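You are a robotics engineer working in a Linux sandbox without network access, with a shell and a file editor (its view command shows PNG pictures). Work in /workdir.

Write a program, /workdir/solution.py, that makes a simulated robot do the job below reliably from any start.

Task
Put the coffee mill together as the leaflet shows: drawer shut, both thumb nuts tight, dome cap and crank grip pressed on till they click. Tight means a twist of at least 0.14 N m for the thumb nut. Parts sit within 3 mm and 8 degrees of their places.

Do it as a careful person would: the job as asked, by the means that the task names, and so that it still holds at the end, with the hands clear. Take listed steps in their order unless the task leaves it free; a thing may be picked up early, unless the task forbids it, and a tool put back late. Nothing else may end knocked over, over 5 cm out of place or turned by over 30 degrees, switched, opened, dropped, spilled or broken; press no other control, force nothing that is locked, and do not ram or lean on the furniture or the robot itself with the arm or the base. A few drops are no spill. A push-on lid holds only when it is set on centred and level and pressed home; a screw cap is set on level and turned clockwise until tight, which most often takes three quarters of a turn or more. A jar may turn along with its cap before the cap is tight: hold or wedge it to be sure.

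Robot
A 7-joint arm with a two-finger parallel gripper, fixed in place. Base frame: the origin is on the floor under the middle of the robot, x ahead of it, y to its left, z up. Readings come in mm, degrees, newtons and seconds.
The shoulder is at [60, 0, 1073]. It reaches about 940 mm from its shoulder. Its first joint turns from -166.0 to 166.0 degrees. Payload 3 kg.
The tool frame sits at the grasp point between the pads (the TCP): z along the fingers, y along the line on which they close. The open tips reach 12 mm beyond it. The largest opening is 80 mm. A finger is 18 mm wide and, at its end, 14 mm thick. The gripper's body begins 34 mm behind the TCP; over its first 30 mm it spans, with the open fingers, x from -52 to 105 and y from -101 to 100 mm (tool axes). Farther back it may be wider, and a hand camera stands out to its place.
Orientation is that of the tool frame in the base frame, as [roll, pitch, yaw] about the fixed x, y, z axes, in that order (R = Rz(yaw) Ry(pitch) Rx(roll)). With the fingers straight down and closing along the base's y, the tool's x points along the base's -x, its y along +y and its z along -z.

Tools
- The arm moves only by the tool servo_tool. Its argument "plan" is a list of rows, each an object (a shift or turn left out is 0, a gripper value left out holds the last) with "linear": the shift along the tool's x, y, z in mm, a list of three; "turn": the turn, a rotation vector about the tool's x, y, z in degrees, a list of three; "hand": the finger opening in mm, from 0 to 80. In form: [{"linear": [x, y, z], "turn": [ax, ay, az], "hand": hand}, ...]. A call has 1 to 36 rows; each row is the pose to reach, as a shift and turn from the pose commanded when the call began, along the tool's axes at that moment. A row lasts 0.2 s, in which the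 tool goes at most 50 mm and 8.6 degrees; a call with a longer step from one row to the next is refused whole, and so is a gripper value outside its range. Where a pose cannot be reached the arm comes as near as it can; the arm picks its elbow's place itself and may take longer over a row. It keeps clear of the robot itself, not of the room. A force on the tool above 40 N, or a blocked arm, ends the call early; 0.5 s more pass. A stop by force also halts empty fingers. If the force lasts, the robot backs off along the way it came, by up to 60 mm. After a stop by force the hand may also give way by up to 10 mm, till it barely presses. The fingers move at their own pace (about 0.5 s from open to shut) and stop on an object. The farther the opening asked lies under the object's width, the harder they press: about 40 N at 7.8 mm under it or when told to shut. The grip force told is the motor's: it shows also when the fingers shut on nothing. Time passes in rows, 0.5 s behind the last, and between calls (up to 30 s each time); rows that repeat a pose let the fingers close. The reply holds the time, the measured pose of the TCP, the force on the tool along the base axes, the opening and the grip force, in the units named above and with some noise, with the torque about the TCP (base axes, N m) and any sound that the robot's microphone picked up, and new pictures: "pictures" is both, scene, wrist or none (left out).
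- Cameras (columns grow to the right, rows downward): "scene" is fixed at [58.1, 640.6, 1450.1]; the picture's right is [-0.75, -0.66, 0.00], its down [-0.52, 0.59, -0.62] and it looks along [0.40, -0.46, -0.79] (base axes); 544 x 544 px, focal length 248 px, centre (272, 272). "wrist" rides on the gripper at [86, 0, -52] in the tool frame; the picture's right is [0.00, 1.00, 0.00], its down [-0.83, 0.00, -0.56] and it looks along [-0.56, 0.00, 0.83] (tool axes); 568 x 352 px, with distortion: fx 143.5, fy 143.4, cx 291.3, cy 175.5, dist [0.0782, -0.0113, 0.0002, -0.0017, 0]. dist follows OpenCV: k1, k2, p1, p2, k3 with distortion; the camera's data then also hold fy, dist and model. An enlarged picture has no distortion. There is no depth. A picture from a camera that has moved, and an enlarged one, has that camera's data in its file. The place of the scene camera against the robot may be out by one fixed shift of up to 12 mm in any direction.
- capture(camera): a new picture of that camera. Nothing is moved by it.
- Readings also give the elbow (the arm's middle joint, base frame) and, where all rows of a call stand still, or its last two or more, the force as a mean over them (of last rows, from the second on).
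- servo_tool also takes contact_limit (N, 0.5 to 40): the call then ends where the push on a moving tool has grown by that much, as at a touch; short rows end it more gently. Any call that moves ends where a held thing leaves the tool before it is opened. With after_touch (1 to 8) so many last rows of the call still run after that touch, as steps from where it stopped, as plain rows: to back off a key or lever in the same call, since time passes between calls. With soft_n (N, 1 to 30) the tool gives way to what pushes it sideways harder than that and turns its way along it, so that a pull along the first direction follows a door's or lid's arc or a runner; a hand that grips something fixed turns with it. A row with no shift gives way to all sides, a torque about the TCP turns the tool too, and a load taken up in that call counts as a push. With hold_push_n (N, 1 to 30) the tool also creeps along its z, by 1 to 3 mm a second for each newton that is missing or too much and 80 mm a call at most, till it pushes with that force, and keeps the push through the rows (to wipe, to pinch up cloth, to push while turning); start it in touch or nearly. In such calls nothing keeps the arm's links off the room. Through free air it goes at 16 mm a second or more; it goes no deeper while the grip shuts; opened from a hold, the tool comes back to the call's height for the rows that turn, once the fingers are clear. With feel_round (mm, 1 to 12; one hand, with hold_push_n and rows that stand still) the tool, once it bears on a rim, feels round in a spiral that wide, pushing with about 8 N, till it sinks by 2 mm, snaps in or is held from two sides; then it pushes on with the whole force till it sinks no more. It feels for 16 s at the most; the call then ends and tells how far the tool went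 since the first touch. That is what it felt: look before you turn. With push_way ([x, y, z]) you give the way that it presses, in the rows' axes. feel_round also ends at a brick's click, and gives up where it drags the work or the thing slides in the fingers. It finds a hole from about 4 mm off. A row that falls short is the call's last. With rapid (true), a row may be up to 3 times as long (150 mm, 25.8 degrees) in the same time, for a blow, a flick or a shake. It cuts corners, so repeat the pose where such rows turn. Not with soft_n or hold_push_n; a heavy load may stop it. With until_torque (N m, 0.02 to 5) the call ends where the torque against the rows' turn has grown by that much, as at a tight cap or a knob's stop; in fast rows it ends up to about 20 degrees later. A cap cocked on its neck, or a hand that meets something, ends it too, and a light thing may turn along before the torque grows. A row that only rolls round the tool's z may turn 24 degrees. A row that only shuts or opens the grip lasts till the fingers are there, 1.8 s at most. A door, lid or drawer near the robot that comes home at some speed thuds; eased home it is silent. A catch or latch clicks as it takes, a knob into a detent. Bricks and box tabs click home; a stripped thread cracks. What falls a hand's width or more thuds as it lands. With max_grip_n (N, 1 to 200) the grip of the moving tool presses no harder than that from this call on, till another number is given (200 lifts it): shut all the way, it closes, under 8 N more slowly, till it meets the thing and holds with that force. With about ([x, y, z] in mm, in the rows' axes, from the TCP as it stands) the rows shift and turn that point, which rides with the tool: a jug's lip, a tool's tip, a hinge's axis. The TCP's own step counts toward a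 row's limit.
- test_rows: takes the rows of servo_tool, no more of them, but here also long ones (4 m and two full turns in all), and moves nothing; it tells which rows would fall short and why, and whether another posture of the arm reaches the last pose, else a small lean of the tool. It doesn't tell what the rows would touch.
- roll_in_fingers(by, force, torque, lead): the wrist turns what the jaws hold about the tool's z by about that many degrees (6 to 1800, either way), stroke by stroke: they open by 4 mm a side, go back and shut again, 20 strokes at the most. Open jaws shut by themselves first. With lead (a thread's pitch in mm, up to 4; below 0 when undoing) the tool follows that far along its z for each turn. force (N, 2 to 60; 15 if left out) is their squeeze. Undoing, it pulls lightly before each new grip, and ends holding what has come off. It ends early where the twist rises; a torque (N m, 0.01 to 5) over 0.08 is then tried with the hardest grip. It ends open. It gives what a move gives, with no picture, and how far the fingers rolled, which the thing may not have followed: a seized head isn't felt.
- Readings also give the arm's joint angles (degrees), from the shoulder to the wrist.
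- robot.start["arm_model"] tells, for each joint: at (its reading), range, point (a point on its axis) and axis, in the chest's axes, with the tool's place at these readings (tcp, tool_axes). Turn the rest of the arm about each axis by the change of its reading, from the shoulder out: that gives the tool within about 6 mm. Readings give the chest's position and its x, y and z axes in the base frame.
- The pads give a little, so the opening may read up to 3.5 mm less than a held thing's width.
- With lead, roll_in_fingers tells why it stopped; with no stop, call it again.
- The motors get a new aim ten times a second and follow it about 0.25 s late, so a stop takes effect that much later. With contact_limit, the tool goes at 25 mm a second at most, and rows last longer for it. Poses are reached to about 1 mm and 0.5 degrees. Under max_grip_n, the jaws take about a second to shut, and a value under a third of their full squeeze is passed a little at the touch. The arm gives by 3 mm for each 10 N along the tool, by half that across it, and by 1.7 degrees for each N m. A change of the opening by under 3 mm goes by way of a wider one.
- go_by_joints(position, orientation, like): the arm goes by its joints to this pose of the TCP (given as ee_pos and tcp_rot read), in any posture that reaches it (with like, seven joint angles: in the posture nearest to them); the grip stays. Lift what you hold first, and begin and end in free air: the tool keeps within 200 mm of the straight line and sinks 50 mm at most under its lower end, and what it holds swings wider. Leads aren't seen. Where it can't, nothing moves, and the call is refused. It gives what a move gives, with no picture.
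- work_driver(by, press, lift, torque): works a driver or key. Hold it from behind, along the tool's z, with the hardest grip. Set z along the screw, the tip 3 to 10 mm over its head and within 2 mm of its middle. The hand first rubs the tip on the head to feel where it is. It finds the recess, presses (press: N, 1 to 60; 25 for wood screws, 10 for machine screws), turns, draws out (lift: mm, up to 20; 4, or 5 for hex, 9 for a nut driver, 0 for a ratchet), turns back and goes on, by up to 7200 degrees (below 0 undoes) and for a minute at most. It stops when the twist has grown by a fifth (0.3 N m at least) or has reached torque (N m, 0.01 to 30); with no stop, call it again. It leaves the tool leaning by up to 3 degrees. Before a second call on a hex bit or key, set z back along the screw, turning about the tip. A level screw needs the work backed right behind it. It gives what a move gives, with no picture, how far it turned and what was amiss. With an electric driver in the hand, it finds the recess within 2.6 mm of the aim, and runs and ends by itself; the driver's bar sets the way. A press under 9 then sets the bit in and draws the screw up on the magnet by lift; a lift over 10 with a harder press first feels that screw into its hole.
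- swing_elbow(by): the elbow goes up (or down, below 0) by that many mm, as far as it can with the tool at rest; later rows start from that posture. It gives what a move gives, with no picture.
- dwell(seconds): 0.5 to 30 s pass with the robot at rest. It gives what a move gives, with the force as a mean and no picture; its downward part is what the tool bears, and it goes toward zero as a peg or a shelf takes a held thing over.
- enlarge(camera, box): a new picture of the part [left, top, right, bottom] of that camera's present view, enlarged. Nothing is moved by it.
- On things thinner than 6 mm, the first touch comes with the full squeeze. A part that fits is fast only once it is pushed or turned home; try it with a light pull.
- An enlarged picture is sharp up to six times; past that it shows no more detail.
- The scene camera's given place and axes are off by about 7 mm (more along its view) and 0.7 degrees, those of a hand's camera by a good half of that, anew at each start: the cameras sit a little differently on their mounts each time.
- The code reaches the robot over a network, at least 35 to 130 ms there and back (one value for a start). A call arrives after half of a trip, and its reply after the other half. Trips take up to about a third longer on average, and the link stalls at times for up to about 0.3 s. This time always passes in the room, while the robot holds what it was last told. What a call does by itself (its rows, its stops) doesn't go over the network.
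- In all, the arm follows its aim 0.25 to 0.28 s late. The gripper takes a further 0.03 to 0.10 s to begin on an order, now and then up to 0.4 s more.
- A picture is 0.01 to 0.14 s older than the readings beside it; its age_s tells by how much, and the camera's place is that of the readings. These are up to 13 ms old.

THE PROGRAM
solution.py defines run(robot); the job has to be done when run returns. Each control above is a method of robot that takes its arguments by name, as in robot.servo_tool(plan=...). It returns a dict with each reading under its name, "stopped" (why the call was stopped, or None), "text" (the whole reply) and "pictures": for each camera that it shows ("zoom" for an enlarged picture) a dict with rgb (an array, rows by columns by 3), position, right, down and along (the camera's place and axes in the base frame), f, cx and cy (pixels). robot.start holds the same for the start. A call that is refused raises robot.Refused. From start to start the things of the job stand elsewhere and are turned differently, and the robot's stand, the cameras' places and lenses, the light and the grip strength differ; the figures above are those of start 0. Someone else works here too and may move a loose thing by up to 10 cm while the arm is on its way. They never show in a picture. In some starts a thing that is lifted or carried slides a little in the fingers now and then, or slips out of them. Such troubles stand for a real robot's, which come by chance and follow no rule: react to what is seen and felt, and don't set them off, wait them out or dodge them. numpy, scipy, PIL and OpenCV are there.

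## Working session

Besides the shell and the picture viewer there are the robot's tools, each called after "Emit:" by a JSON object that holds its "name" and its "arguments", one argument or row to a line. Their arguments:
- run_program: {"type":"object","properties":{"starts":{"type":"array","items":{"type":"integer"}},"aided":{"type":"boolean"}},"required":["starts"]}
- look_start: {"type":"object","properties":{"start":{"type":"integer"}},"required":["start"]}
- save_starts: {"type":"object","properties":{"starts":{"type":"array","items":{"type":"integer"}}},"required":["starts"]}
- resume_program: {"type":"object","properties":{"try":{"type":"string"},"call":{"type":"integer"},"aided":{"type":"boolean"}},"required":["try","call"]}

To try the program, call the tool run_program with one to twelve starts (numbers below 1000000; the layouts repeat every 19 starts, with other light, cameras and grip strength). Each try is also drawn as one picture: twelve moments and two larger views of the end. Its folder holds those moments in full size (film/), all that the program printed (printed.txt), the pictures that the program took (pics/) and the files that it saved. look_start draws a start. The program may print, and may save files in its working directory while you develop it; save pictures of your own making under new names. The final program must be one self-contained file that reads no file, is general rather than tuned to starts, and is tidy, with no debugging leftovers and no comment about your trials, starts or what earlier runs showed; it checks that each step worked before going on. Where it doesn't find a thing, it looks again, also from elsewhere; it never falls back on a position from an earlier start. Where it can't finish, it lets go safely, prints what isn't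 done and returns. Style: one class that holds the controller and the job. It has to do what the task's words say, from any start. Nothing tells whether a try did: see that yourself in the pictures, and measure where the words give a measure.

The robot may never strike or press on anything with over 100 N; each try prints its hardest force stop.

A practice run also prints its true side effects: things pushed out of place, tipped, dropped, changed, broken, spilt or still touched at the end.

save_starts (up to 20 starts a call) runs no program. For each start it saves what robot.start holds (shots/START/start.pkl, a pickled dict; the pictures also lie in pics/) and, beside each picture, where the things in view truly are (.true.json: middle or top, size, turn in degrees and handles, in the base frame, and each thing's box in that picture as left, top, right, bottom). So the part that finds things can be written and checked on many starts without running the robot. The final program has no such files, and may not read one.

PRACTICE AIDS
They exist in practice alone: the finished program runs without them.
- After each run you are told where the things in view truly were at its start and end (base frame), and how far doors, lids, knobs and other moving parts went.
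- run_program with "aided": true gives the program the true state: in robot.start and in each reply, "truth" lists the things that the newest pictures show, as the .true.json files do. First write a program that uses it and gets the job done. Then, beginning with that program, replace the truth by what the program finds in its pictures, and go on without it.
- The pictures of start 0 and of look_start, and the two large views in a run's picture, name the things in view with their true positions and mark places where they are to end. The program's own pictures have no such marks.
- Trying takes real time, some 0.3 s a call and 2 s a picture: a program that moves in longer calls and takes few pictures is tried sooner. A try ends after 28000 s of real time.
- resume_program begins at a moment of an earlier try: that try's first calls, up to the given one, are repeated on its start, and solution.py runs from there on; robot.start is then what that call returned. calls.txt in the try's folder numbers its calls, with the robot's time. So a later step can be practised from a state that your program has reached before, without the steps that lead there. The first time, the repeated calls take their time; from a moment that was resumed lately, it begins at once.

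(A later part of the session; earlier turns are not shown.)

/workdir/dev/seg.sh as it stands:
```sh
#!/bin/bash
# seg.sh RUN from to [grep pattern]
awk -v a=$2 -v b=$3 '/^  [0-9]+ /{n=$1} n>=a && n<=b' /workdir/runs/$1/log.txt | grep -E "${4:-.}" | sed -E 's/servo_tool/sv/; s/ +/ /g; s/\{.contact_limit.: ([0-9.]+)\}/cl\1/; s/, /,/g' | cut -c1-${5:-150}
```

Emit:
{"name": "run_program", "arguments": {
  "starts": [101,102,120,121,114,117,103,105,106,108,111,113],
  "aided": true
}}

```text
start 101: the program ran to its end; ended at 1966 s after 1554 calls; force stops 0; side effects: none; picture: runs/035_start101/film.png
truly, at the start (base frame, mm): coffee mill case middle [657.0, 332.0, 787.0], turned 144.0 degrees; burr ring middle [366.0, 522.0, 750.0], turned -99.0 degrees; mill spindle middle [648.0, 515.0, 807.0], turned -37.0 degrees; bean hopper middle [852.0, 121.0, 769.0], turned 96.0 degrees; spindle sleeve middle [411.0, 411.0, 746.0], turned -164.0 degrees; setting wheel middle [617.0, 655.0, 744.0], turned 100.0 degrees; mill crank middle [659.0, 145.0, 750.0], turned -92.0 degrees; mill drawer middle [460.0, 310.0, 758.0], turned 39.0 degrees; thumb nut middle [777.0, 23.0, 749.0], turned -30.0 degrees; thumb nut middle [577.0, 230.0, 749.0], turned 67.0 degrees; dome cap middle [507.0, 557.0, 762.0], turned 68.0 degrees; crank grip middle [470.0, 698.0, 759.0], turned 42.0 degrees; parts block middle [586.0, 524.0, 747.0], turned -37.0 degrees; spoon pot middle [205.0, 552.0, 782.0], turned -45.0 degrees
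truly, at the end (base frame, mm): coffee mill case middle [532.0, 341.0, 787.0], turned -47.0 degrees; burr ring middle [533.0, 341.0, 818.0], turned -114.0 degrees; mill spindle middle [533.0, 341.0, 861.0], turned -38.0 degrees; bean hopper middle [533.0, 341.0, 849.0], turned -47.0 degrees; setting wheel middle [534.0, 340.0, 895.0], turned 134.0 degrees; mill crank middle [559.0, 312.0, 906.0], turned -48.0 degrees; mill drawer middle [513.0, 322.0, 774.0], turned -47.0 degrees; thumb nut middle [597.0, 339.0, 833.0], turned -25.0 degrees; thumb nut middle [467.0, 343.0, 833.0], turned -151.0 degrees; dome cap middle [535.0, 340.0, 925.0], turned -54.0 degrees; crank grip middle [585.0, 283.0, 919.0], turned 10.0 degrees; parts block middle [586.0, 524.0, 747.0], turned -37.0 degrees; leaflet middle [878.0, 346.0, 888.0], turned -42.0 degrees
truly, parts that move: light switch rocker turns from -7 (shut) to 7 (open) degrees: 7 at the start, 7 to 7 on the way, 7 at the end
Fitting the drawer: the case left the fingers.
Fitting the drawer: the drawer is not where it was.
Fitting the drawer: the case left the fingers.
Fitting the drawer: the case left the fingers.
Fitting the drawer: the drawer left the fingers.
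Fitting the burr ring: the burr ring left the fingers.
The coffee mill is put together.

start 102: the program ran to its end; ended at 1276 s after 946 calls; force stops 0; side effects: none; picture: runs/035_start102/film.png
truly, at the start (base frame, mm): coffee mill case middle [215.0, 618.0, 787.0], turned -117.0 degrees; burr ring middle [-222.0, 638.0, 750.0], turned 91.0 degrees; mill spindle middle [58.0, 675.0, 807.0], turned -2.0 degrees; bean hopper middle [400.0, 579.0, 769.0], turned 99.0 degrees; spindle sleeve middle [-99.0, 762.0, 746.0], turned 138.0 degrees; setting wheel middle [102.0, 403.0, 744.0], turned -138.0 degrees; mill crank middle [227.0, 435.0, 750.0], turned 145.0 degrees; mill drawer middle [42.0, 505.0, 758.0], turned -159.0 degrees; thumb nut middle [380.0, 402.0, 749.0], turned 145.0 degrees; thumb nut middle [385.0, 689.0, 749.0], turned -43.0 degrees; dome cap middle [-8.0, 717.0, 748.0], turned -107.0 degrees; crank grip middle [-89.0, 538.0, 759.0], turned -133.0 degrees; parts block middle [2.0, 647.0, 747.0], turned -2.0 degrees; spoon pot middle [-345.0, 435.0, 782.0], turned 0.0 degrees; cup peg middle [-385.0, 530.0, 787.0], turned 0.0 degrees
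truly, at the end (base frame, mm): coffee mill case middle [235.0, 541.0, 787.0], turned 149.0 degrees; burr ring middle [234.0, 541.0, 818.0], turned 45.0 degrees; mill spindle middle [234.0, 542.0, 861.0], turned -20.0 degrees; bean hopper middle [234.0, 542.0, 849.0], turned 148.0 degrees; setting wheel middle [233.0, 543.0, 895.0], turned -155.0 degrees; mill crank middle [202.0, 563.0, 906.0], turned 146.0 degrees; mill drawer middle [248.0, 564.0, 774.0], turned 148.0 degrees; thumb nut middle [171.0, 526.0, 833.0], turned 154.0 degrees; thumb nut middle [298.0, 556.0, 833.0], turned -10.0 degrees; dome cap middle [233.0, 543.0, 925.0], turned -124.0 degrees; crank grip middle [169.0, 585.0, 918.0], turned -164.0 degrees; leaflet middle [275.0, 783.0, 888.0], turned 0.0 degrees; parts block middle [2.0, 647.0, 747.0], turned -2.0 degrees
The coffee mill is put together.

start 120: the program ran to its end; ended at 1291 s after 953 calls; force stops 0; side effects: none; picture: runs/035_start120/film.png
truly, at the start (base frame, mm): coffee mill case middle [657.0, 332.0, 787.0], turned 144.0 degrees; burr ring middle [366.0, 522.0, 750.0], turned -99.0 degrees; mill spindle middle [648.0, 515.0, 807.0], turned -37.0 degrees; bean hopper middle [852.0, 121.0, 769.0], turned 96.0 degrees; spindle sleeve middle [411.0, 411.0, 746.0], turned -164.0 degrees; setting wheel middle [617.0, 655.0, 744.0], turned 100.0 degrees; mill crank middle [659.0, 145.0, 750.0], turned -92.0 degrees; mill drawer middle [460.0, 310.0, 758.0], turned 39.0 degrees; thumb nut middle [777.0, 23.0, 749.0], turned -30.0 degrees; thumb nut middle [577.0, 230.0, 749.0], turned 67.0 degrees; dome cap middle [507.0, 557.0, 762.0], turned 68.0 degrees; crank grip middle [470.0, 698.0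, 759.0], turned 42.0 degrees
truly, at the end (base frame, mm): coffee mill case middle [655.0, 292.0, 787.0], turned -92.0 degrees; burr ring middle [655.0, 293.0, 818.0], turned -145.0 degrees; mill spindle middle [655.0, 292.0, 862.0], turned -56.0 degrees; bean hopper middle [654.0, 292.0, 849.0], turned 88.0 degrees; setting wheel middle [655.0, 291.0, 895.0], turned 117.0 degrees; mill crank middle [653.0, 253.0, 906.0], turned -93.0 degrees; mill drawer middle [628.0, 293.0, 774.0], turned -92.0 degrees; thumb nut middle [700.0, 245.0, 833.0], turned -40.0 degrees; thumb nut middle [611.0, 340.0, 833.0], turned -19.0 degrees; dome cap middle [655.0, 290.0, 924.0], turned 37.0 degrees; crank grip middle [650.0, 214.0, 919.0], turned -5.0 degrees; leaflet middle [878.0, 346.0, 888.0], turned -42.0 degrees; parts block middle [586.0, 524.0, 747.0], turned -37.0 degrees
truly, parts that move: light switch rocker turns from -7 (shut) to 7 (open) degrees: 7 at the start, 7 to 7 on the way, 7 at the end
The coffee mill is put together.

start 121: the program ran to its end; ended at 1388 s after 1012 calls; force stops 0; side effects: none; picture: runs/035_start121/film.png
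truly, at the start (base frame, mm): coffee mill case middle [215.0, 618.0, 787.0], turned -117.0 degrees; burr ring middle [-222.0, 638.0, 750.0], turned 91.0 degrees; mill spindle middle [58.0, 675.0, 807.0], turned -2.0 degrees; bean hopper middle [400.0, 579.0, 769.0], turned 99.0 degrees; spindle sleeve middle [-99.0, 762.0, 746.0], turned 138.0 degrees; setting wheel middle [102.0, 403.0, 744.0], turned -138.0 degrees; mill crank middle [227.0, 435.0, 750.0], turned 145.0 degrees; mill drawer middle [42.0, 505.0, 758.0], turned -159.0 degrees; thumb nut middle [380.0, 402.0, 749.0], turned 145.0 degrees; thumb nut middle [385.0, 688.0, 749.0], turned -43.0 degrees; dome cap middle [-8.0, 717.0, 748.0], turned -107.0 degrees; crank grip middle [-89.0, 538.0, 759.0], turned -133.0 degrees
truly, at the end (base frame, mm): coffee mill case middle [237.0, 538.0, 787.0], turned 172.0 degrees; burr ring middle [238.0, 538.0, 818.0], turned 52.0 degrees; mill spindle middle [237.0, 539.0, 861.0], turned -24.0 degrees; bean hopper middle [238.0, 538.0, 849.0], turned 171.0 degrees; setting wheel middle [237.0, 539.0, 895.0], turned -146.0 degrees; mill crank middle [200.0, 543.0, 907.0], turned 174.0 degrees; mill drawer middle [240.0, 565.0, 774.0], turned 172.0 degrees; thumb nut middle [185.0, 499.0, 833.0], turned 151.0 degrees; thumb nut middle [289.0, 577.0, 833.0], turned -89.0 degrees; dome cap middle [237.0, 539.0, 925.0], turned -132.0 degrees; crank grip middle [161.0, 546.0, 920.0], turned -155.0 degrees; leaflet middle [275.0, 784.0, 888.0], turned 0.0 degrees; light switch rocker middle [400.0, 835.0, 1193.0], turned to 7.0 degrees (shut -7.0, open 7.0); parts block middle [2.0, 647.0, 747.0], turned -2.0 degrees
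truly, parts that move: light switch rocker turns from -7 (shut) to 7 (open) degrees: 7 at the start, 7 to 7 on the way, 7 at the end
Fitting the drawer: the drawer left the fingers.
The coffee mill is put together.

start 114: the program ran to its end; ended at 1254 s after 978 calls; force stops 0; side effects: none; picture: runs/035_start114/film.png
truly, at the start (base frame, mm): coffee mill case middle [591.0, 372.0, 787.0], turned -140.0 degrees; burr ring middle [426.0, 588.0, 759.0], turned 63.0 degrees; mill spindle middle [452.0, 500.0, 807.0], turned -47.0 degrees; bean hopper middle [700.0, 155.0, 769.0], turned 4.0 degrees; spindle sleeve middle [358.0, 673.0, 746.0], turned 65.0 degrees; setting wheel middle [521.0, 474.0, 744.0], turned -46.0 degrees; mill crank middle [546.0, 215.0, 750.0], turned -112.0 degrees; mill drawer middle [228.0, 466.0, 758.0], turned -58.0 degrees; thumb nut middle [392.0, 329.0, 749.0], turned -73.0 degrees; thumb nut middle [455.0, 185.0, 749.0], turned -44.0 degrees; dome cap middle [277.0, 573.0, 748.0], turned 17.0 degrees; crank grip middle [474.0, 653.0, 759.0], turned 35.0 degrees; leaflet middle [785.0, 397.0, 888.0], turned -44.0 degrees; parts block middle [392.0, 519.0, 747.0], turned -47.0 degrees
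truly, at the end (base frame, mm): coffee mill case middle [531.0, 352.0, 787.0], turned -63.0 degrees; burr ring middle [531.0, 352.0, 818.0], turned 2.0 degrees; mill spindle middle [532.0, 352.0, 861.0], turned -63.0 degrees; bean hopper middle [532.0, 352.0, 849.0], turned -63.0 degrees; setting wheel middle [533.0, 351.0, 895.0], turned -47.0 degrees; mill crank middle [551.0, 317.0, 907.0], turned -62.0 degrees; mill drawer middle [507.0, 340.0, 774.0], turned -63.0 degrees; thumb nut middle [469.0, 372.0, 833.0], turned -161.0 degrees; thumb nut middle [593.0, 333.0, 833.0], turned -72.0 degrees; dome cap middle [534.0, 350.0, 924.0], turned -15.0 degrees; crank grip middle [569.0, 283.0, 920.0], turned 3.0 degrees; parts block middle [392.0, 519.0, 747.0], turned -47.0 degrees; leaflet middle [785.0, 397.0, 888.0], turned -44.0 degrees
truly, parts that move: light switch rocker turns from -7 (shut) to 7 (open) degrees: 7 at the start, 7 to 7 on the way, 7 at the end
Fitting the thumb nut: the thumb nut is not where it was.
The coffee mill is put together.

start 117: the program ran to its end; ended at 1322 s after 1017 calls; force stops 0; side effects: none; picture: runs/035_start117/film.png
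truly, at the start (base frame, mm): coffee mill case middle [712.0, 430.0, 787.0], turned 110.0 degrees; burr ring middle [543.0, 332.0, 750.0], turned -82.0 degrees; mill spindle middle [616.0, 538.0, 807.0], turned -51.0 degrees; bean hopper middle [839.0, 244.0, 769.0], turned -139.0 degrees; spindle sleeve middle [678.0, 620.0, 746.0], turned 82.0 degrees; setting wheel middle [433.0, 652.0, 744.0], turned -170.0 degrees; mill crank middle [673.0, 250.0, 750.0], turned 27.0 degrees; mill drawer middle [450.0, 398.0, 758.0], turned -82.0 degrees; thumb nut middle [745.0, 207.0, 749.0], turned 55.0 degrees; thumb nut middle [591.0, 369.0, 749.0], turned 131.0 degrees; dome cap middle [563.0, 515.0, 762.0], turned 75.0 degrees; crank grip middle [435.0, 509.0, 759.0], turned -127.0 degrees; spoon pot middle [240.0, 658.0, 782.0], turned -45.0 degrees
truly, at the end (base frame, mm): coffee mill case middle [655.0, 389.0, 787.0], turned -32.0 degrees; burr ring middle [655.0, 389.0, 818.0], turned -85.0 degrees; mill spindle middle [656.0, 389.0, 861.0], turned -67.0 degrees; bean hopper middle [656.0, 389.0, 849.0], turned 148.0 degrees; setting wheel middle [657.0, 388.0, 895.0], turned 160.0 degrees; mill crank middle [690.0, 370.0, 907.0], turned -30.0 degrees; mill drawer middle [641.0, 366.0, 774.0], turned -32.0 degrees; thumb nut middle [591.0, 375.0, 833.0], turned 43.0 degrees; thumb nut middle [718.0, 403.0, 833.0], turned 108.0 degrees; dome cap middle [658.0, 388.0, 924.0], turned 60.0 degrees; crank grip middle [723.0, 351.0, 920.0], turned -160.0 degrees; parts block middle [558.0, 561.0, 747.0], turned -51.0 degrees; leaflet middle [918.0, 474.0, 888.0], turned -44.0 degrees
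truly, parts that move: light switch rocker turns from -7 (shut) to 7 (open) degrees: 7 at the start, 7 to 7 on the way, 7 at the end
The coffee mill is put together.

start 103: the program ran to its end; ended at 1451 s after 1031 calls; force stops 0; side effects: none; picture: runs/035_start103/film.png
truly, at the start (base frame, mm): coffee mill case middle [446.0, 292.0, 787.0], turned 129.0 degrees; burr ring middle [340.0, 665.0, 750.0], turned -85.0 degrees; mill spindle middle [478.0, 552.0, 807.0], turned -44.0 degrees; bean hopper middle [632.0, 180.0, 769.0], turned -22.0 degrees; spindle sleeve middle [237.0, 502.0, 746.0], turned -74.0 degrees; setting wheel middle [140.0, 594.0, 744.0], turned 68.0 degrees; mill crank middle [583.0, 344.0, 750.0], turned -53.0 degrees; mill drawer middle [275.0, 385.0, 758.0], turned 49.0 degrees; thumb nut middle [501.0, 136.0, 749.0], turned -126.0 degrees; thumb nut middle [408.0, 153.0, 749.0], turned 93.0 degrees; dome cap middle [497.0, 592.0, 748.0], turned 160.0 degrees; crank grip middle [308.0, 459.0, 759.0], turned -122.0 degrees
truly, at the end (base frame, mm): coffee mill case middle [444.0, 350.0, 787.0], turned -54.0 degrees; burr ring middle [444.0, 351.0, 818.0], turned -109.0 degrees; mill spindle middle [445.0, 350.0, 861.0], turned -53.0 degrees; bean hopper middle [445.0, 350.0, 849.0], turned 126.0 degrees; setting wheel middle [446.0, 349.0, 895.0], turned 28.0 degrees; mill crank middle [468.0, 318.0, 907.0], turned -54.0 degrees; mill drawer middle [422.0, 335.0, 774.0], turned -54.0 degrees; thumb nut middle [508.0, 340.0, 833.0], turned -127.0 degrees; thumb nut middle [380.0, 361.0, 833.0], turned 145.0 degrees; dome cap middle [446.0, 349.0, 924.0], turned 147.0 degrees; crank grip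 middle [490.0, 287.0, 920.0], turned -147.0 degrees; leaflet middle [712.0, 394.0, 888.0], turned -45.0 degrees; parts block middle [402.0, 574.0, 747.0], turned -42.0 degrees
truly, parts that move: light switch rocker turns from -7 (shut) to 7 (open) degrees: 7 at the start, 7 to 7 on the way, 7 at the end
Fitting the hopper: the hopper left the fingers.
The coffee mill is put together.

start 105: the program ran to its end; ended at 1822 s after 1368 calls; force stops 0; side effects: none; picture: runs/035_start105/film.png
truly, at the start (base frame, mm): coffee mill case middle [566.0, 304.0, 787.0], turned -45.0 degrees; burr ring middle [466.0, 361.0, 757.0], turned -149.0 degrees; mill spindle middle [474.0, 438.0, 807.0], turned -45.0 degrees; bean hopper middle [694.0, 184.0, 769.0], turned 29.0 degrees; spindle sleeve middle [370.0, 572.0, 746.0], turned 162.0 degrees; setting wheel middle [420.0, 157.0, 744.0], turned -54.0 degrees; mill crank middle [549.0, 108.0, 750.0], turned 14.0 degrees; mill drawer middle [245.0, 532.0, 758.0], turned -20.0 degrees; thumb nut middle [328.0, 397.0, 749.0], turned -177.0 degrees; thumb nut middle [598.0, 35.0, 749.0], turned -76.0 degrees; dome cap middle [210.0, 323.0, 748.0], turned -85.0 degrees; crank grip middle [288.0, 333.0, 759.0], turned 14.0 degrees
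truly, at the end (base frame, mm): coffee mill case middle [546.0, 320.0, 787.0], turned -97.0 degrees; burr ring middle [547.0, 319.0, 818.0], turned -112.0 degrees; mill spindle middle [546.0, 320.0, 861.0], turned -96.0 degrees; bean hopper middle [546.0, 319.0, 849.0], turned 83.0 degrees; setting wheel middle [546.0, 319.0, 895.0], turned -64.0 degrees; mill crank middle [553.0, 282.0, 907.0], turned -80.0 degrees; thumb nut middle [505.0, 371.0, 833.0], turned 127.0 degrees; thumb nut middle [586.0, 269.0, 833.0], turned -107.0 degrees; dome cap middle [506.0, 352.0, 832.0], turned -141.0 degrees; crank grip middle [288.0, 333.0, 759.0], turned 14.0 degrees; parts block middle [413.0, 457.0, 747.0], turned -45.0 degrees; leaflet middle [746.0, 359.0, 888.0], turned -46.0 degrees; rack post middle [223.0, 697.0, 813.0], turned -45.0 degrees; cup peg middle [180.0, 654.0, 787.0], turned -45.0 degrees; spoon pot middle [99.0, 516.0, 782.0], turned -45.0 degrees
truly, parts that move: light switch rocker turns from -7 (shut) to 7 (open) degrees: 7 at the start, 7 to 7 on the way, 7 at the end
Fitting the burr ring: the burr ring left the fingers.
Fitting the dome cap: the dome cap does not sit as it should.
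Fitting the dome cap: the fingers missed the dome cap.
Fitting the dome cap: the dome cap is not where it was.
Fitting the dome cap: something is in the hand's way.
Fitting the dome cap: something is in the hand's way.
Fitting the dome cap: the dome cap is not where it was.
Fitting the dome cap: the dome cap is not where it was.
Stopped: 7 attempts failed. Not done: dome cap, crank grip, crank, drawer.

start 106: the program ran to its end; ended at 1281 s after 964 calls; force stops 0; side effects: none; picture: runs/035_start106/film.png
truly, at the start (base frame, mm): coffee mill case middle [437.0, 341.0, 787.0], turned -77.0 degrees; burr ring middle [466.0, 568.0, 750.0], turned 100.0 degrees; mill spindle middle [403.0, 509.0, 807.0], turned -45.0 degrees; bean hopper middle [623.0, 276.0, 769.0], turned -42.0 degrees; spindle sleeve middle [271.0, 414.0, 746.0], turned -128.0 degrees; setting wheel middle [379.0, 673.0, 744.0], turned -86.0 degrees; mill crank middle [557.0, 125.0, 750.0], turned 18.0 degrees; mill drawer middle [150.0, 567.0, 758.0], turned -17.0 degrees; thumb nut middle [525.0, 27.0, 749.0], turned -56.0 degrees; thumb nut middle [637.0, 76.0, 749.0], turned -5.0 degrees; dome cap middle [334.0, 535.0, 762.0], turned -60.0 degrees; crank grip middle [262.0, 353.0, 759.0], turned -89.0 degrees
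truly, at the end (base frame, mm): coffee mill case middle [437.0, 338.0, 787.0], turned -75.0 degrees; burr ring middle [437.0, 338.0, 818.0], turned 85.0 degrees; mill spindle middle [437.0, 337.0, 861.0], turned -58.0 degrees; bean hopper middle [437.0, 337.0, 849.0], turned 105.0 degrees; setting wheel middle [437.0, 336.0, 895.0], turned -118.0 degrees; mill crank middle [445.0, 300.0, 906.0], turned -77.0 degrees; mill drawer middle [411.0, 331.0, 774.0], turned -75.0 degrees; thumb nut middle [381.0, 371.0, 833.0], turned -46.0 degrees; thumb nut middle [494.0, 306.0, 833.0], turned 2.0 degrees; dome cap middle [437.0, 336.0, 925.0], turned -74.0 degrees; crank grip middle [454.0, 262.0, 919.0], turned -104.0 degrees; parts block middle [343.0, 527.0, 747.0], turned -45.0 degrees; leaflet middle [714.0, 391.0, 888.0], turned -43.0 degrees
truly, parts that move: light switch rocker turns from -7 (shut) to 7 (open) degrees: 7 at the start, 7 to 7 on the way, 7 at the end
The coffee mill is put together.

start 108: the program ran to its end; ended at 1287 s after 958 calls; force stops 0; side effects: none; picture: runs/035_start108/film.png
truly, at the start (base frame, mm): coffee mill case middle [479.0, 488.0, 787.0], turned 141.0 degrees; burr ring middle [263.0, 737.0, 750.0], turned -64.0 degrees; mill spindle middle [399.0, 584.0, 807.0], turned -50.0 degrees; bean hopper middle [676.0, 289.0, 769.0], turned 168.0 degrees; spindle sleeve middle [422.0, 699.0, 746.0], turned -41.0 degrees; setting wheel middle [347.0, 779.0, 744.0], turned 166.0 degrees; mill crank middle [515.0, 244.0, 750.0], turned -66.0 degrees; mill drawer middle [279.0, 430.0, 758.0], turned 153.0 degrees; thumb nut middle [488.0, 335.0, 749.0], turned 86.0 degrees; thumb nut middle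 [451.0, 365.0, 749.0], turned -129.0 degrees; dome cap middle [155.0, 617.0, 748.0], turned -4.0 degrees; crank grip middle [177.0, 546.0, 759.0], turned -103.0 degrees; spoon pot middle [28.0, 658.0, 782.0], turned -45.0 degrees; cup peg middle [67.0, 753.0, 787.0], turned -45.0 degrees
truly, at the end (base frame, mm): coffee mill case middle [318.0, 402.0, 787.0], turned 135.0 degrees; burr ring middle [318.0, 403.0, 818.0], turned -62.0 degrees; mill spindle middle [318.0, 403.0, 861.0], turned -66.0 degrees; bean hopper middle [318.0, 403.0, 849.0], turned -44.0 degrees; setting wheel middle [318.0, 403.0, 895.0], turned -135.0 degrees; mill crank middle [292.0, 430.0, 907.0], turned 133.0 degrees; mill drawer middle [337.0, 421.0, 774.0], turned 136.0 degrees; thumb nut middle [253.0, 401.0, 833.0], turned 78.0 degrees; thumb nut middle [383.0, 402.0, 833.0], turned -154.0 degrees; dome cap middle [318.0, 403.0, 925.0], turned -35.0 degrees; crank grip middle [265.0, 458.0, 920.0], turned -118.0 degrees; parts block middle [340.0, 607.0, 747.0], turned -50.0 degrees; leaflet middle [712.0, 472.0, 888.0], turned -45.0 degrees
The coffee mill is put together.

start 111: the program ran to its end; ended at 1242 s after 917 calls; force stops 0; side effects: none; picture: runs/035_start111/film.png
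truly, at the start (base frame, mm): coffee mill case middle [662.0, 283.0, 787.0], turned -63.0 degrees; burr ring middle [611.0, 509.0, 750.0], turned -108.0 degrees; mill spindle middle [540.0, 455.0, 807.0], turned -41.0 degrees; bean hopper middle [781.0, 154.0, 769.0], turned 121.0 degrees; spindle sleeve middle [342.0, 327.0, 746.0], turned 56.0 degrees; setting wheel middle [474.0, 436.0, 758.0], turned -175.0 degrees; mill crank middle [683.0, 32.0, 750.0], turned -144.0 degrees; mill drawer middle [282.0, 427.0, 758.0], turned -93.0 degrees; thumb nut middle [464.0, 169.0, 749.0], turned -179.0 degrees; thumb nut middle [565.0, 165.0, 749.0], turned -60.0 degrees; dome cap middle [598.0, 426.0, 748.0], turned -48.0 degrees; crank grip middle [538.0, 616.0, 759.0], turned 44.0 degrees; parts block middle [479.0, 468.0, 747.0], turned -41.0 degrees; spoon pot middle [170.0, 516.0, 782.0], turned -45.0 degrees
truly, at the end (base frame, mm): coffee mill case middle [661.0, 278.0, 787.0], turned -73.0 degrees; burr ring middle [661.0, 278.0, 818.0], turned -135.0 degrees; mill spindle middle [661.0, 277.0, 861.0], turned -69.0 degrees; bean hopper middle [661.0, 277.0, 849.0], turned 107.0 degrees; setting wheel middle [661.0, 276.0, 895.0], turned 159.0 degrees; mill crank middle [673.0, 240.0, 907.0], turned -72.0 degrees; mill drawer middle [635.0, 270.0, 774.0], turned -73.0 degrees; thumb nut middle [603.0, 308.0, 833.0], turned -153.0 degrees; thumb nut middle [718.0, 248.0, 833.0], turned -96.0 degrees; dome cap middle [661.0, 276.0, 924.0], turned -60.0 degrees; crank grip middle [685.0, 204.0, 920.0], turned 2.0 degrees; leaflet middle [846.0, 341.0, 888.0], turned -45.0 degrees; parts block middle [479.0, 468.0, 747.0], turned -41.0 degrees; light switch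 rocker middle [980.0, 273.0, 1193.0], turned to 7.0 degrees (shut -7.0, open 7.0)
truly, parts that move: light switch rocker turns from -7 (shut) to 7 (open) degrees: 7 at the start, 7 to 7 on the way, 7 at the end
The coffee mill is put together.

start 113: the program ran to its end; ended at 1555 s after 1296 calls; force stops 0; side effects: none; picture: runs/035_start113/film.png
truly, at the start (base frame, mm): coffee mill case middle [498.0, 408.0, 787.0], turned 32.0 degrees; burr ring middle [467.0, 617.0, 750.0], turned -60.0 degrees; mill spindle middle [449.0, 539.0, 807.0], turned -45.0 degrees; bean hopper middle [683.0, 227.0, 769.0], turned 49.0 degrees; spindle sleeve middle [258.0, 512.0, 746.0], turned 58.0 degrees; setting wheel middle [294.0, 659.0, 744.0], turned 115.0 degrees; mill crank middle [516.0, 210.0, 750.0], turned -2.0 degrees; mill drawer middle [319.0, 313.0, 758.0], turned -135.0 degrees; thumb nut middle [448.0, 248.0, 749.0], turned 39.0 degrees; thumb nut middle [348.0, 420.0, 749.0], turned -26.0 degrees; dome cap middle [281.0, 478.0, 748.0], turned 33.0 degrees; crank grip middle [221.0, 472.0, 759.0], turned -77.0 degrees
truly, at the end (base frame, mm): coffee mill case middle [498.0, 414.0, 787.0], turned 35.0 degrees; burr ring middle [497.0, 415.0, 818.0], turned -69.0 degrees; mill spindle middle [497.0, 415.0, 861.0], turned -53.0 degrees; bean hopper middle [497.0, 414.0, 849.0], turned -145.0 degrees; setting wheel middle [498.0, 415.0, 895.0], turned 92.0 degrees; mill crank middle [528.0, 437.0, 907.0], turned 36.0 degrees; mill drawer middle [514.0, 392.0, 774.0], turned 36.0 degrees; thumb nut middle [486.0, 350.0, 833.0], turned 19.0 degrees; thumb nut middle [509.0, 478.0, 833.0], turned -46.0 degrees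; dome cap middle [498.0, 415.0, 925.0], turned 8.0 degrees; crank grip middle [559.0, 460.0, 920.0], turned -101.0 degrees; leaflet middle [732.0, 443.0, 888.0], turned -48.0 degrees; light switch rocker middle [874.0, 379.0, 1193.0], turned to 7.0 degrees (shut -7.0, open 7.0); parts block middle [388.0, 557.0, 747.0], turned -45.0 degrees
truly, parts that move: light switch rocker turns from -7 (shut) to 7 (open) degrees: 7 at the start, 7 to 7 on the way, 7 at the end
The coffee mill is put together.
```

```bash
cd /workdir; export OMP_NUM_THREADS=1 OPENBLAS_NUM_THREADS=1; grep -h "^TROUBLE" runs/035_start{101,105,114}/log.txt | cut -c1-150; n=$(grep "^STATE.* cap" runs/035_start105/log.txt | head -1 | cut -d' ' -f2); dev/seg.sh 035_start105 $n $((n+75)) 'hold|short|track.* (cap|crank)|TOUCH|HEARD|inspect' 125
```

```text
TROUBLE 74 drawer RuntimeError('the case left the fingers') lose_hold < act < follow < move < site_case < put_on
TROUBLE 148 drawer RuntimeError('the drawer is not where it was') require < sight < grip < pick_up < set_aside < site_case < put_on
TROUBLE 244 drawer RuntimeError('the case left the fingers') lose_hold < act < follow < move < site_case < put_on
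TROUBLE 325 drawer RuntimeError('the case left the fingers') lose_hold < act < follow < move < site_case < put_on
TROUBLE 426 drawer RuntimeError('the drawer left the fingers') lose_hold < act < follow < move < travel < insert < put_on
TROUBLE 553 ring RuntimeError('the burr ring left the fingers') lose_hold < act < follow < move < travel < insert < put_on
TROUBLE 132 ring RuntimeError('the burr ring left the fingers') lose_hold < act < follow < move < travel < insert < put_on
TROUBLE 940 cap RuntimeError('the dome cap does not sit as it should') require
TROUBLE 1011 cap RuntimeError('the fingers missed the dome cap') grip < pick_up < put_on
TROUBLE 1082 cap RuntimeError('the dome cap is not where it was') require < sight < grip < pick_up < put_on
TROUBLE 1155 cap RuntimeError("something is in the hand's way") creep < grip < pick_up < put_on
TROUBLE 1221 cap RuntimeError("something is in the hand's way") creep < grip < pick_up < put_on
TROUBLE 1291 cap RuntimeError('the dome cap is not where it was') require < sight < grip < pick_up < put_on
TROUBLE 1365 cap RuntimeError('the dome cap is not where it was') require < sight < grip < pick_up < put_on
TROUBLE 450 nut RuntimeError('the thumb nut is not where it was') require < sight < grip < pick_up < put_on
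 track 856 cap 1 True 0.74 [ 0.73 0.56 -0.01] [-0. 0. 0.03]
 858 sv 15 cl4 1146.50 [211.0,323.2,754.5] F [0.0,-0.1,1.6] M -0.02 o 32.50 q 40 22 20 150 -8 28 18 row 15: TOUCH; the comman
 track 859 cap 1 True 0.80 [-0.24 -0.26 0.04] [ 0. -0. -0.]
 hold 863 cap 0.62 [-11.61 -0.32 1.33] [ -0.02 -30.87 0.03] true-est [-4.98 -4.18 6.23] tilt 0 30.87
 hold 867 cap 0.58 [-0.02 -0.09 -0.01] [-0.01 -0. 0. ] true-est [-2.31 0.23 7.66] tilt 32 0.30
 hold 869 cap 0.66 [ 0.01 -0.14 0. ] [-0. -0. -0.01] true-est [-2.27 0.89 7.65] tilt 32 0.39
 872 sv 9 cl5 1164.90 [568.4,284.5,942.1] F [0.1,-0.3,0.9] M -0.01 o 17.60 q 16 44 9 74 15 107 26 row 8: TOUCH; the commanded
 873 sv 5 cl5 1166.30 [568.7,284.8,942.1] F [-0.3,0.4,0.5] M -0.01 o 17.60 q 16 44 9 74 15 106 26 row 4: TOUCH; the commanded
short cap 3.57 [0. 0. 0.]
 hold 877 cap 0.57 [-0.01 0.1 -0. ] [-0.01 -0. -0.04] true-est [-2.16 0.92 7.47] tilt 33 0.28
 hold 879 cap 0.58 [-0.04 0.07 -0.01] [ 0. -0. 0.07] true-est [-2.55 0.76 7.84] tilt 32 0.28
 882 sv 10 cl5 1177.80 [568.1,284.2,942.0] F [-0.8,0.8,1.0] M 0.00 o 17.60 q 16 44 9 74 15 107 25 row 8: TOUCH; the commanded
 883 sv 5 cl5 1179.00 [567.8,284.5,942.0] F [0.8,-0.8,1.2] M -0.03 o 17.60 q 16 44 9 74 15 107 25 row 3: TOUCH; the commanded
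short cap 3.47 [0. 0. 0.]
 884 sv 3 1180.40 [567.5,283.1,942.0] F [0.6,0.2,0.2] M 0.01 o 26.40 q 16 44 9 75 15 106 26 HEARD thud
```

```bash
cd /workdir && wc -l src/*.py && ls dev
```

```text
   15 src/0_head.py
  223 src/a_geometry.py
   83 src/b_shapes.py
   91 src/c_pictures.py
  137 src/d_fitting.py
  229 src/e_finding.py
   83 src/g_hand.py
  166 src/m1_motion.py
  213 src/m2_seeing.py
  270 src/m3_planning.py
  335 src/m4_job.py
 1845 total
acc.py
base.py
bias.py
build.py
cal.pkl
det.py
dr.py
ed.py
exp1.py
fallen.py
fallen0.pkl
fallen1.pkl
fs.py
h_a.py
h_b.py
h_drop.py
h_log.py
h_nut.py
h_survey.py
h_tip.py
holds.py
lay.py
lib.py
lk.py
m1.py
m2.py
m3.py
maps.py
meas.py
mont.py
nuts.py
off.py
orth.py
pics.py
pl.py
q.py
rank.py
seg.sh
sh.sh
st.py
sw.py
tb.py
top.py
why.py
why2.py
```

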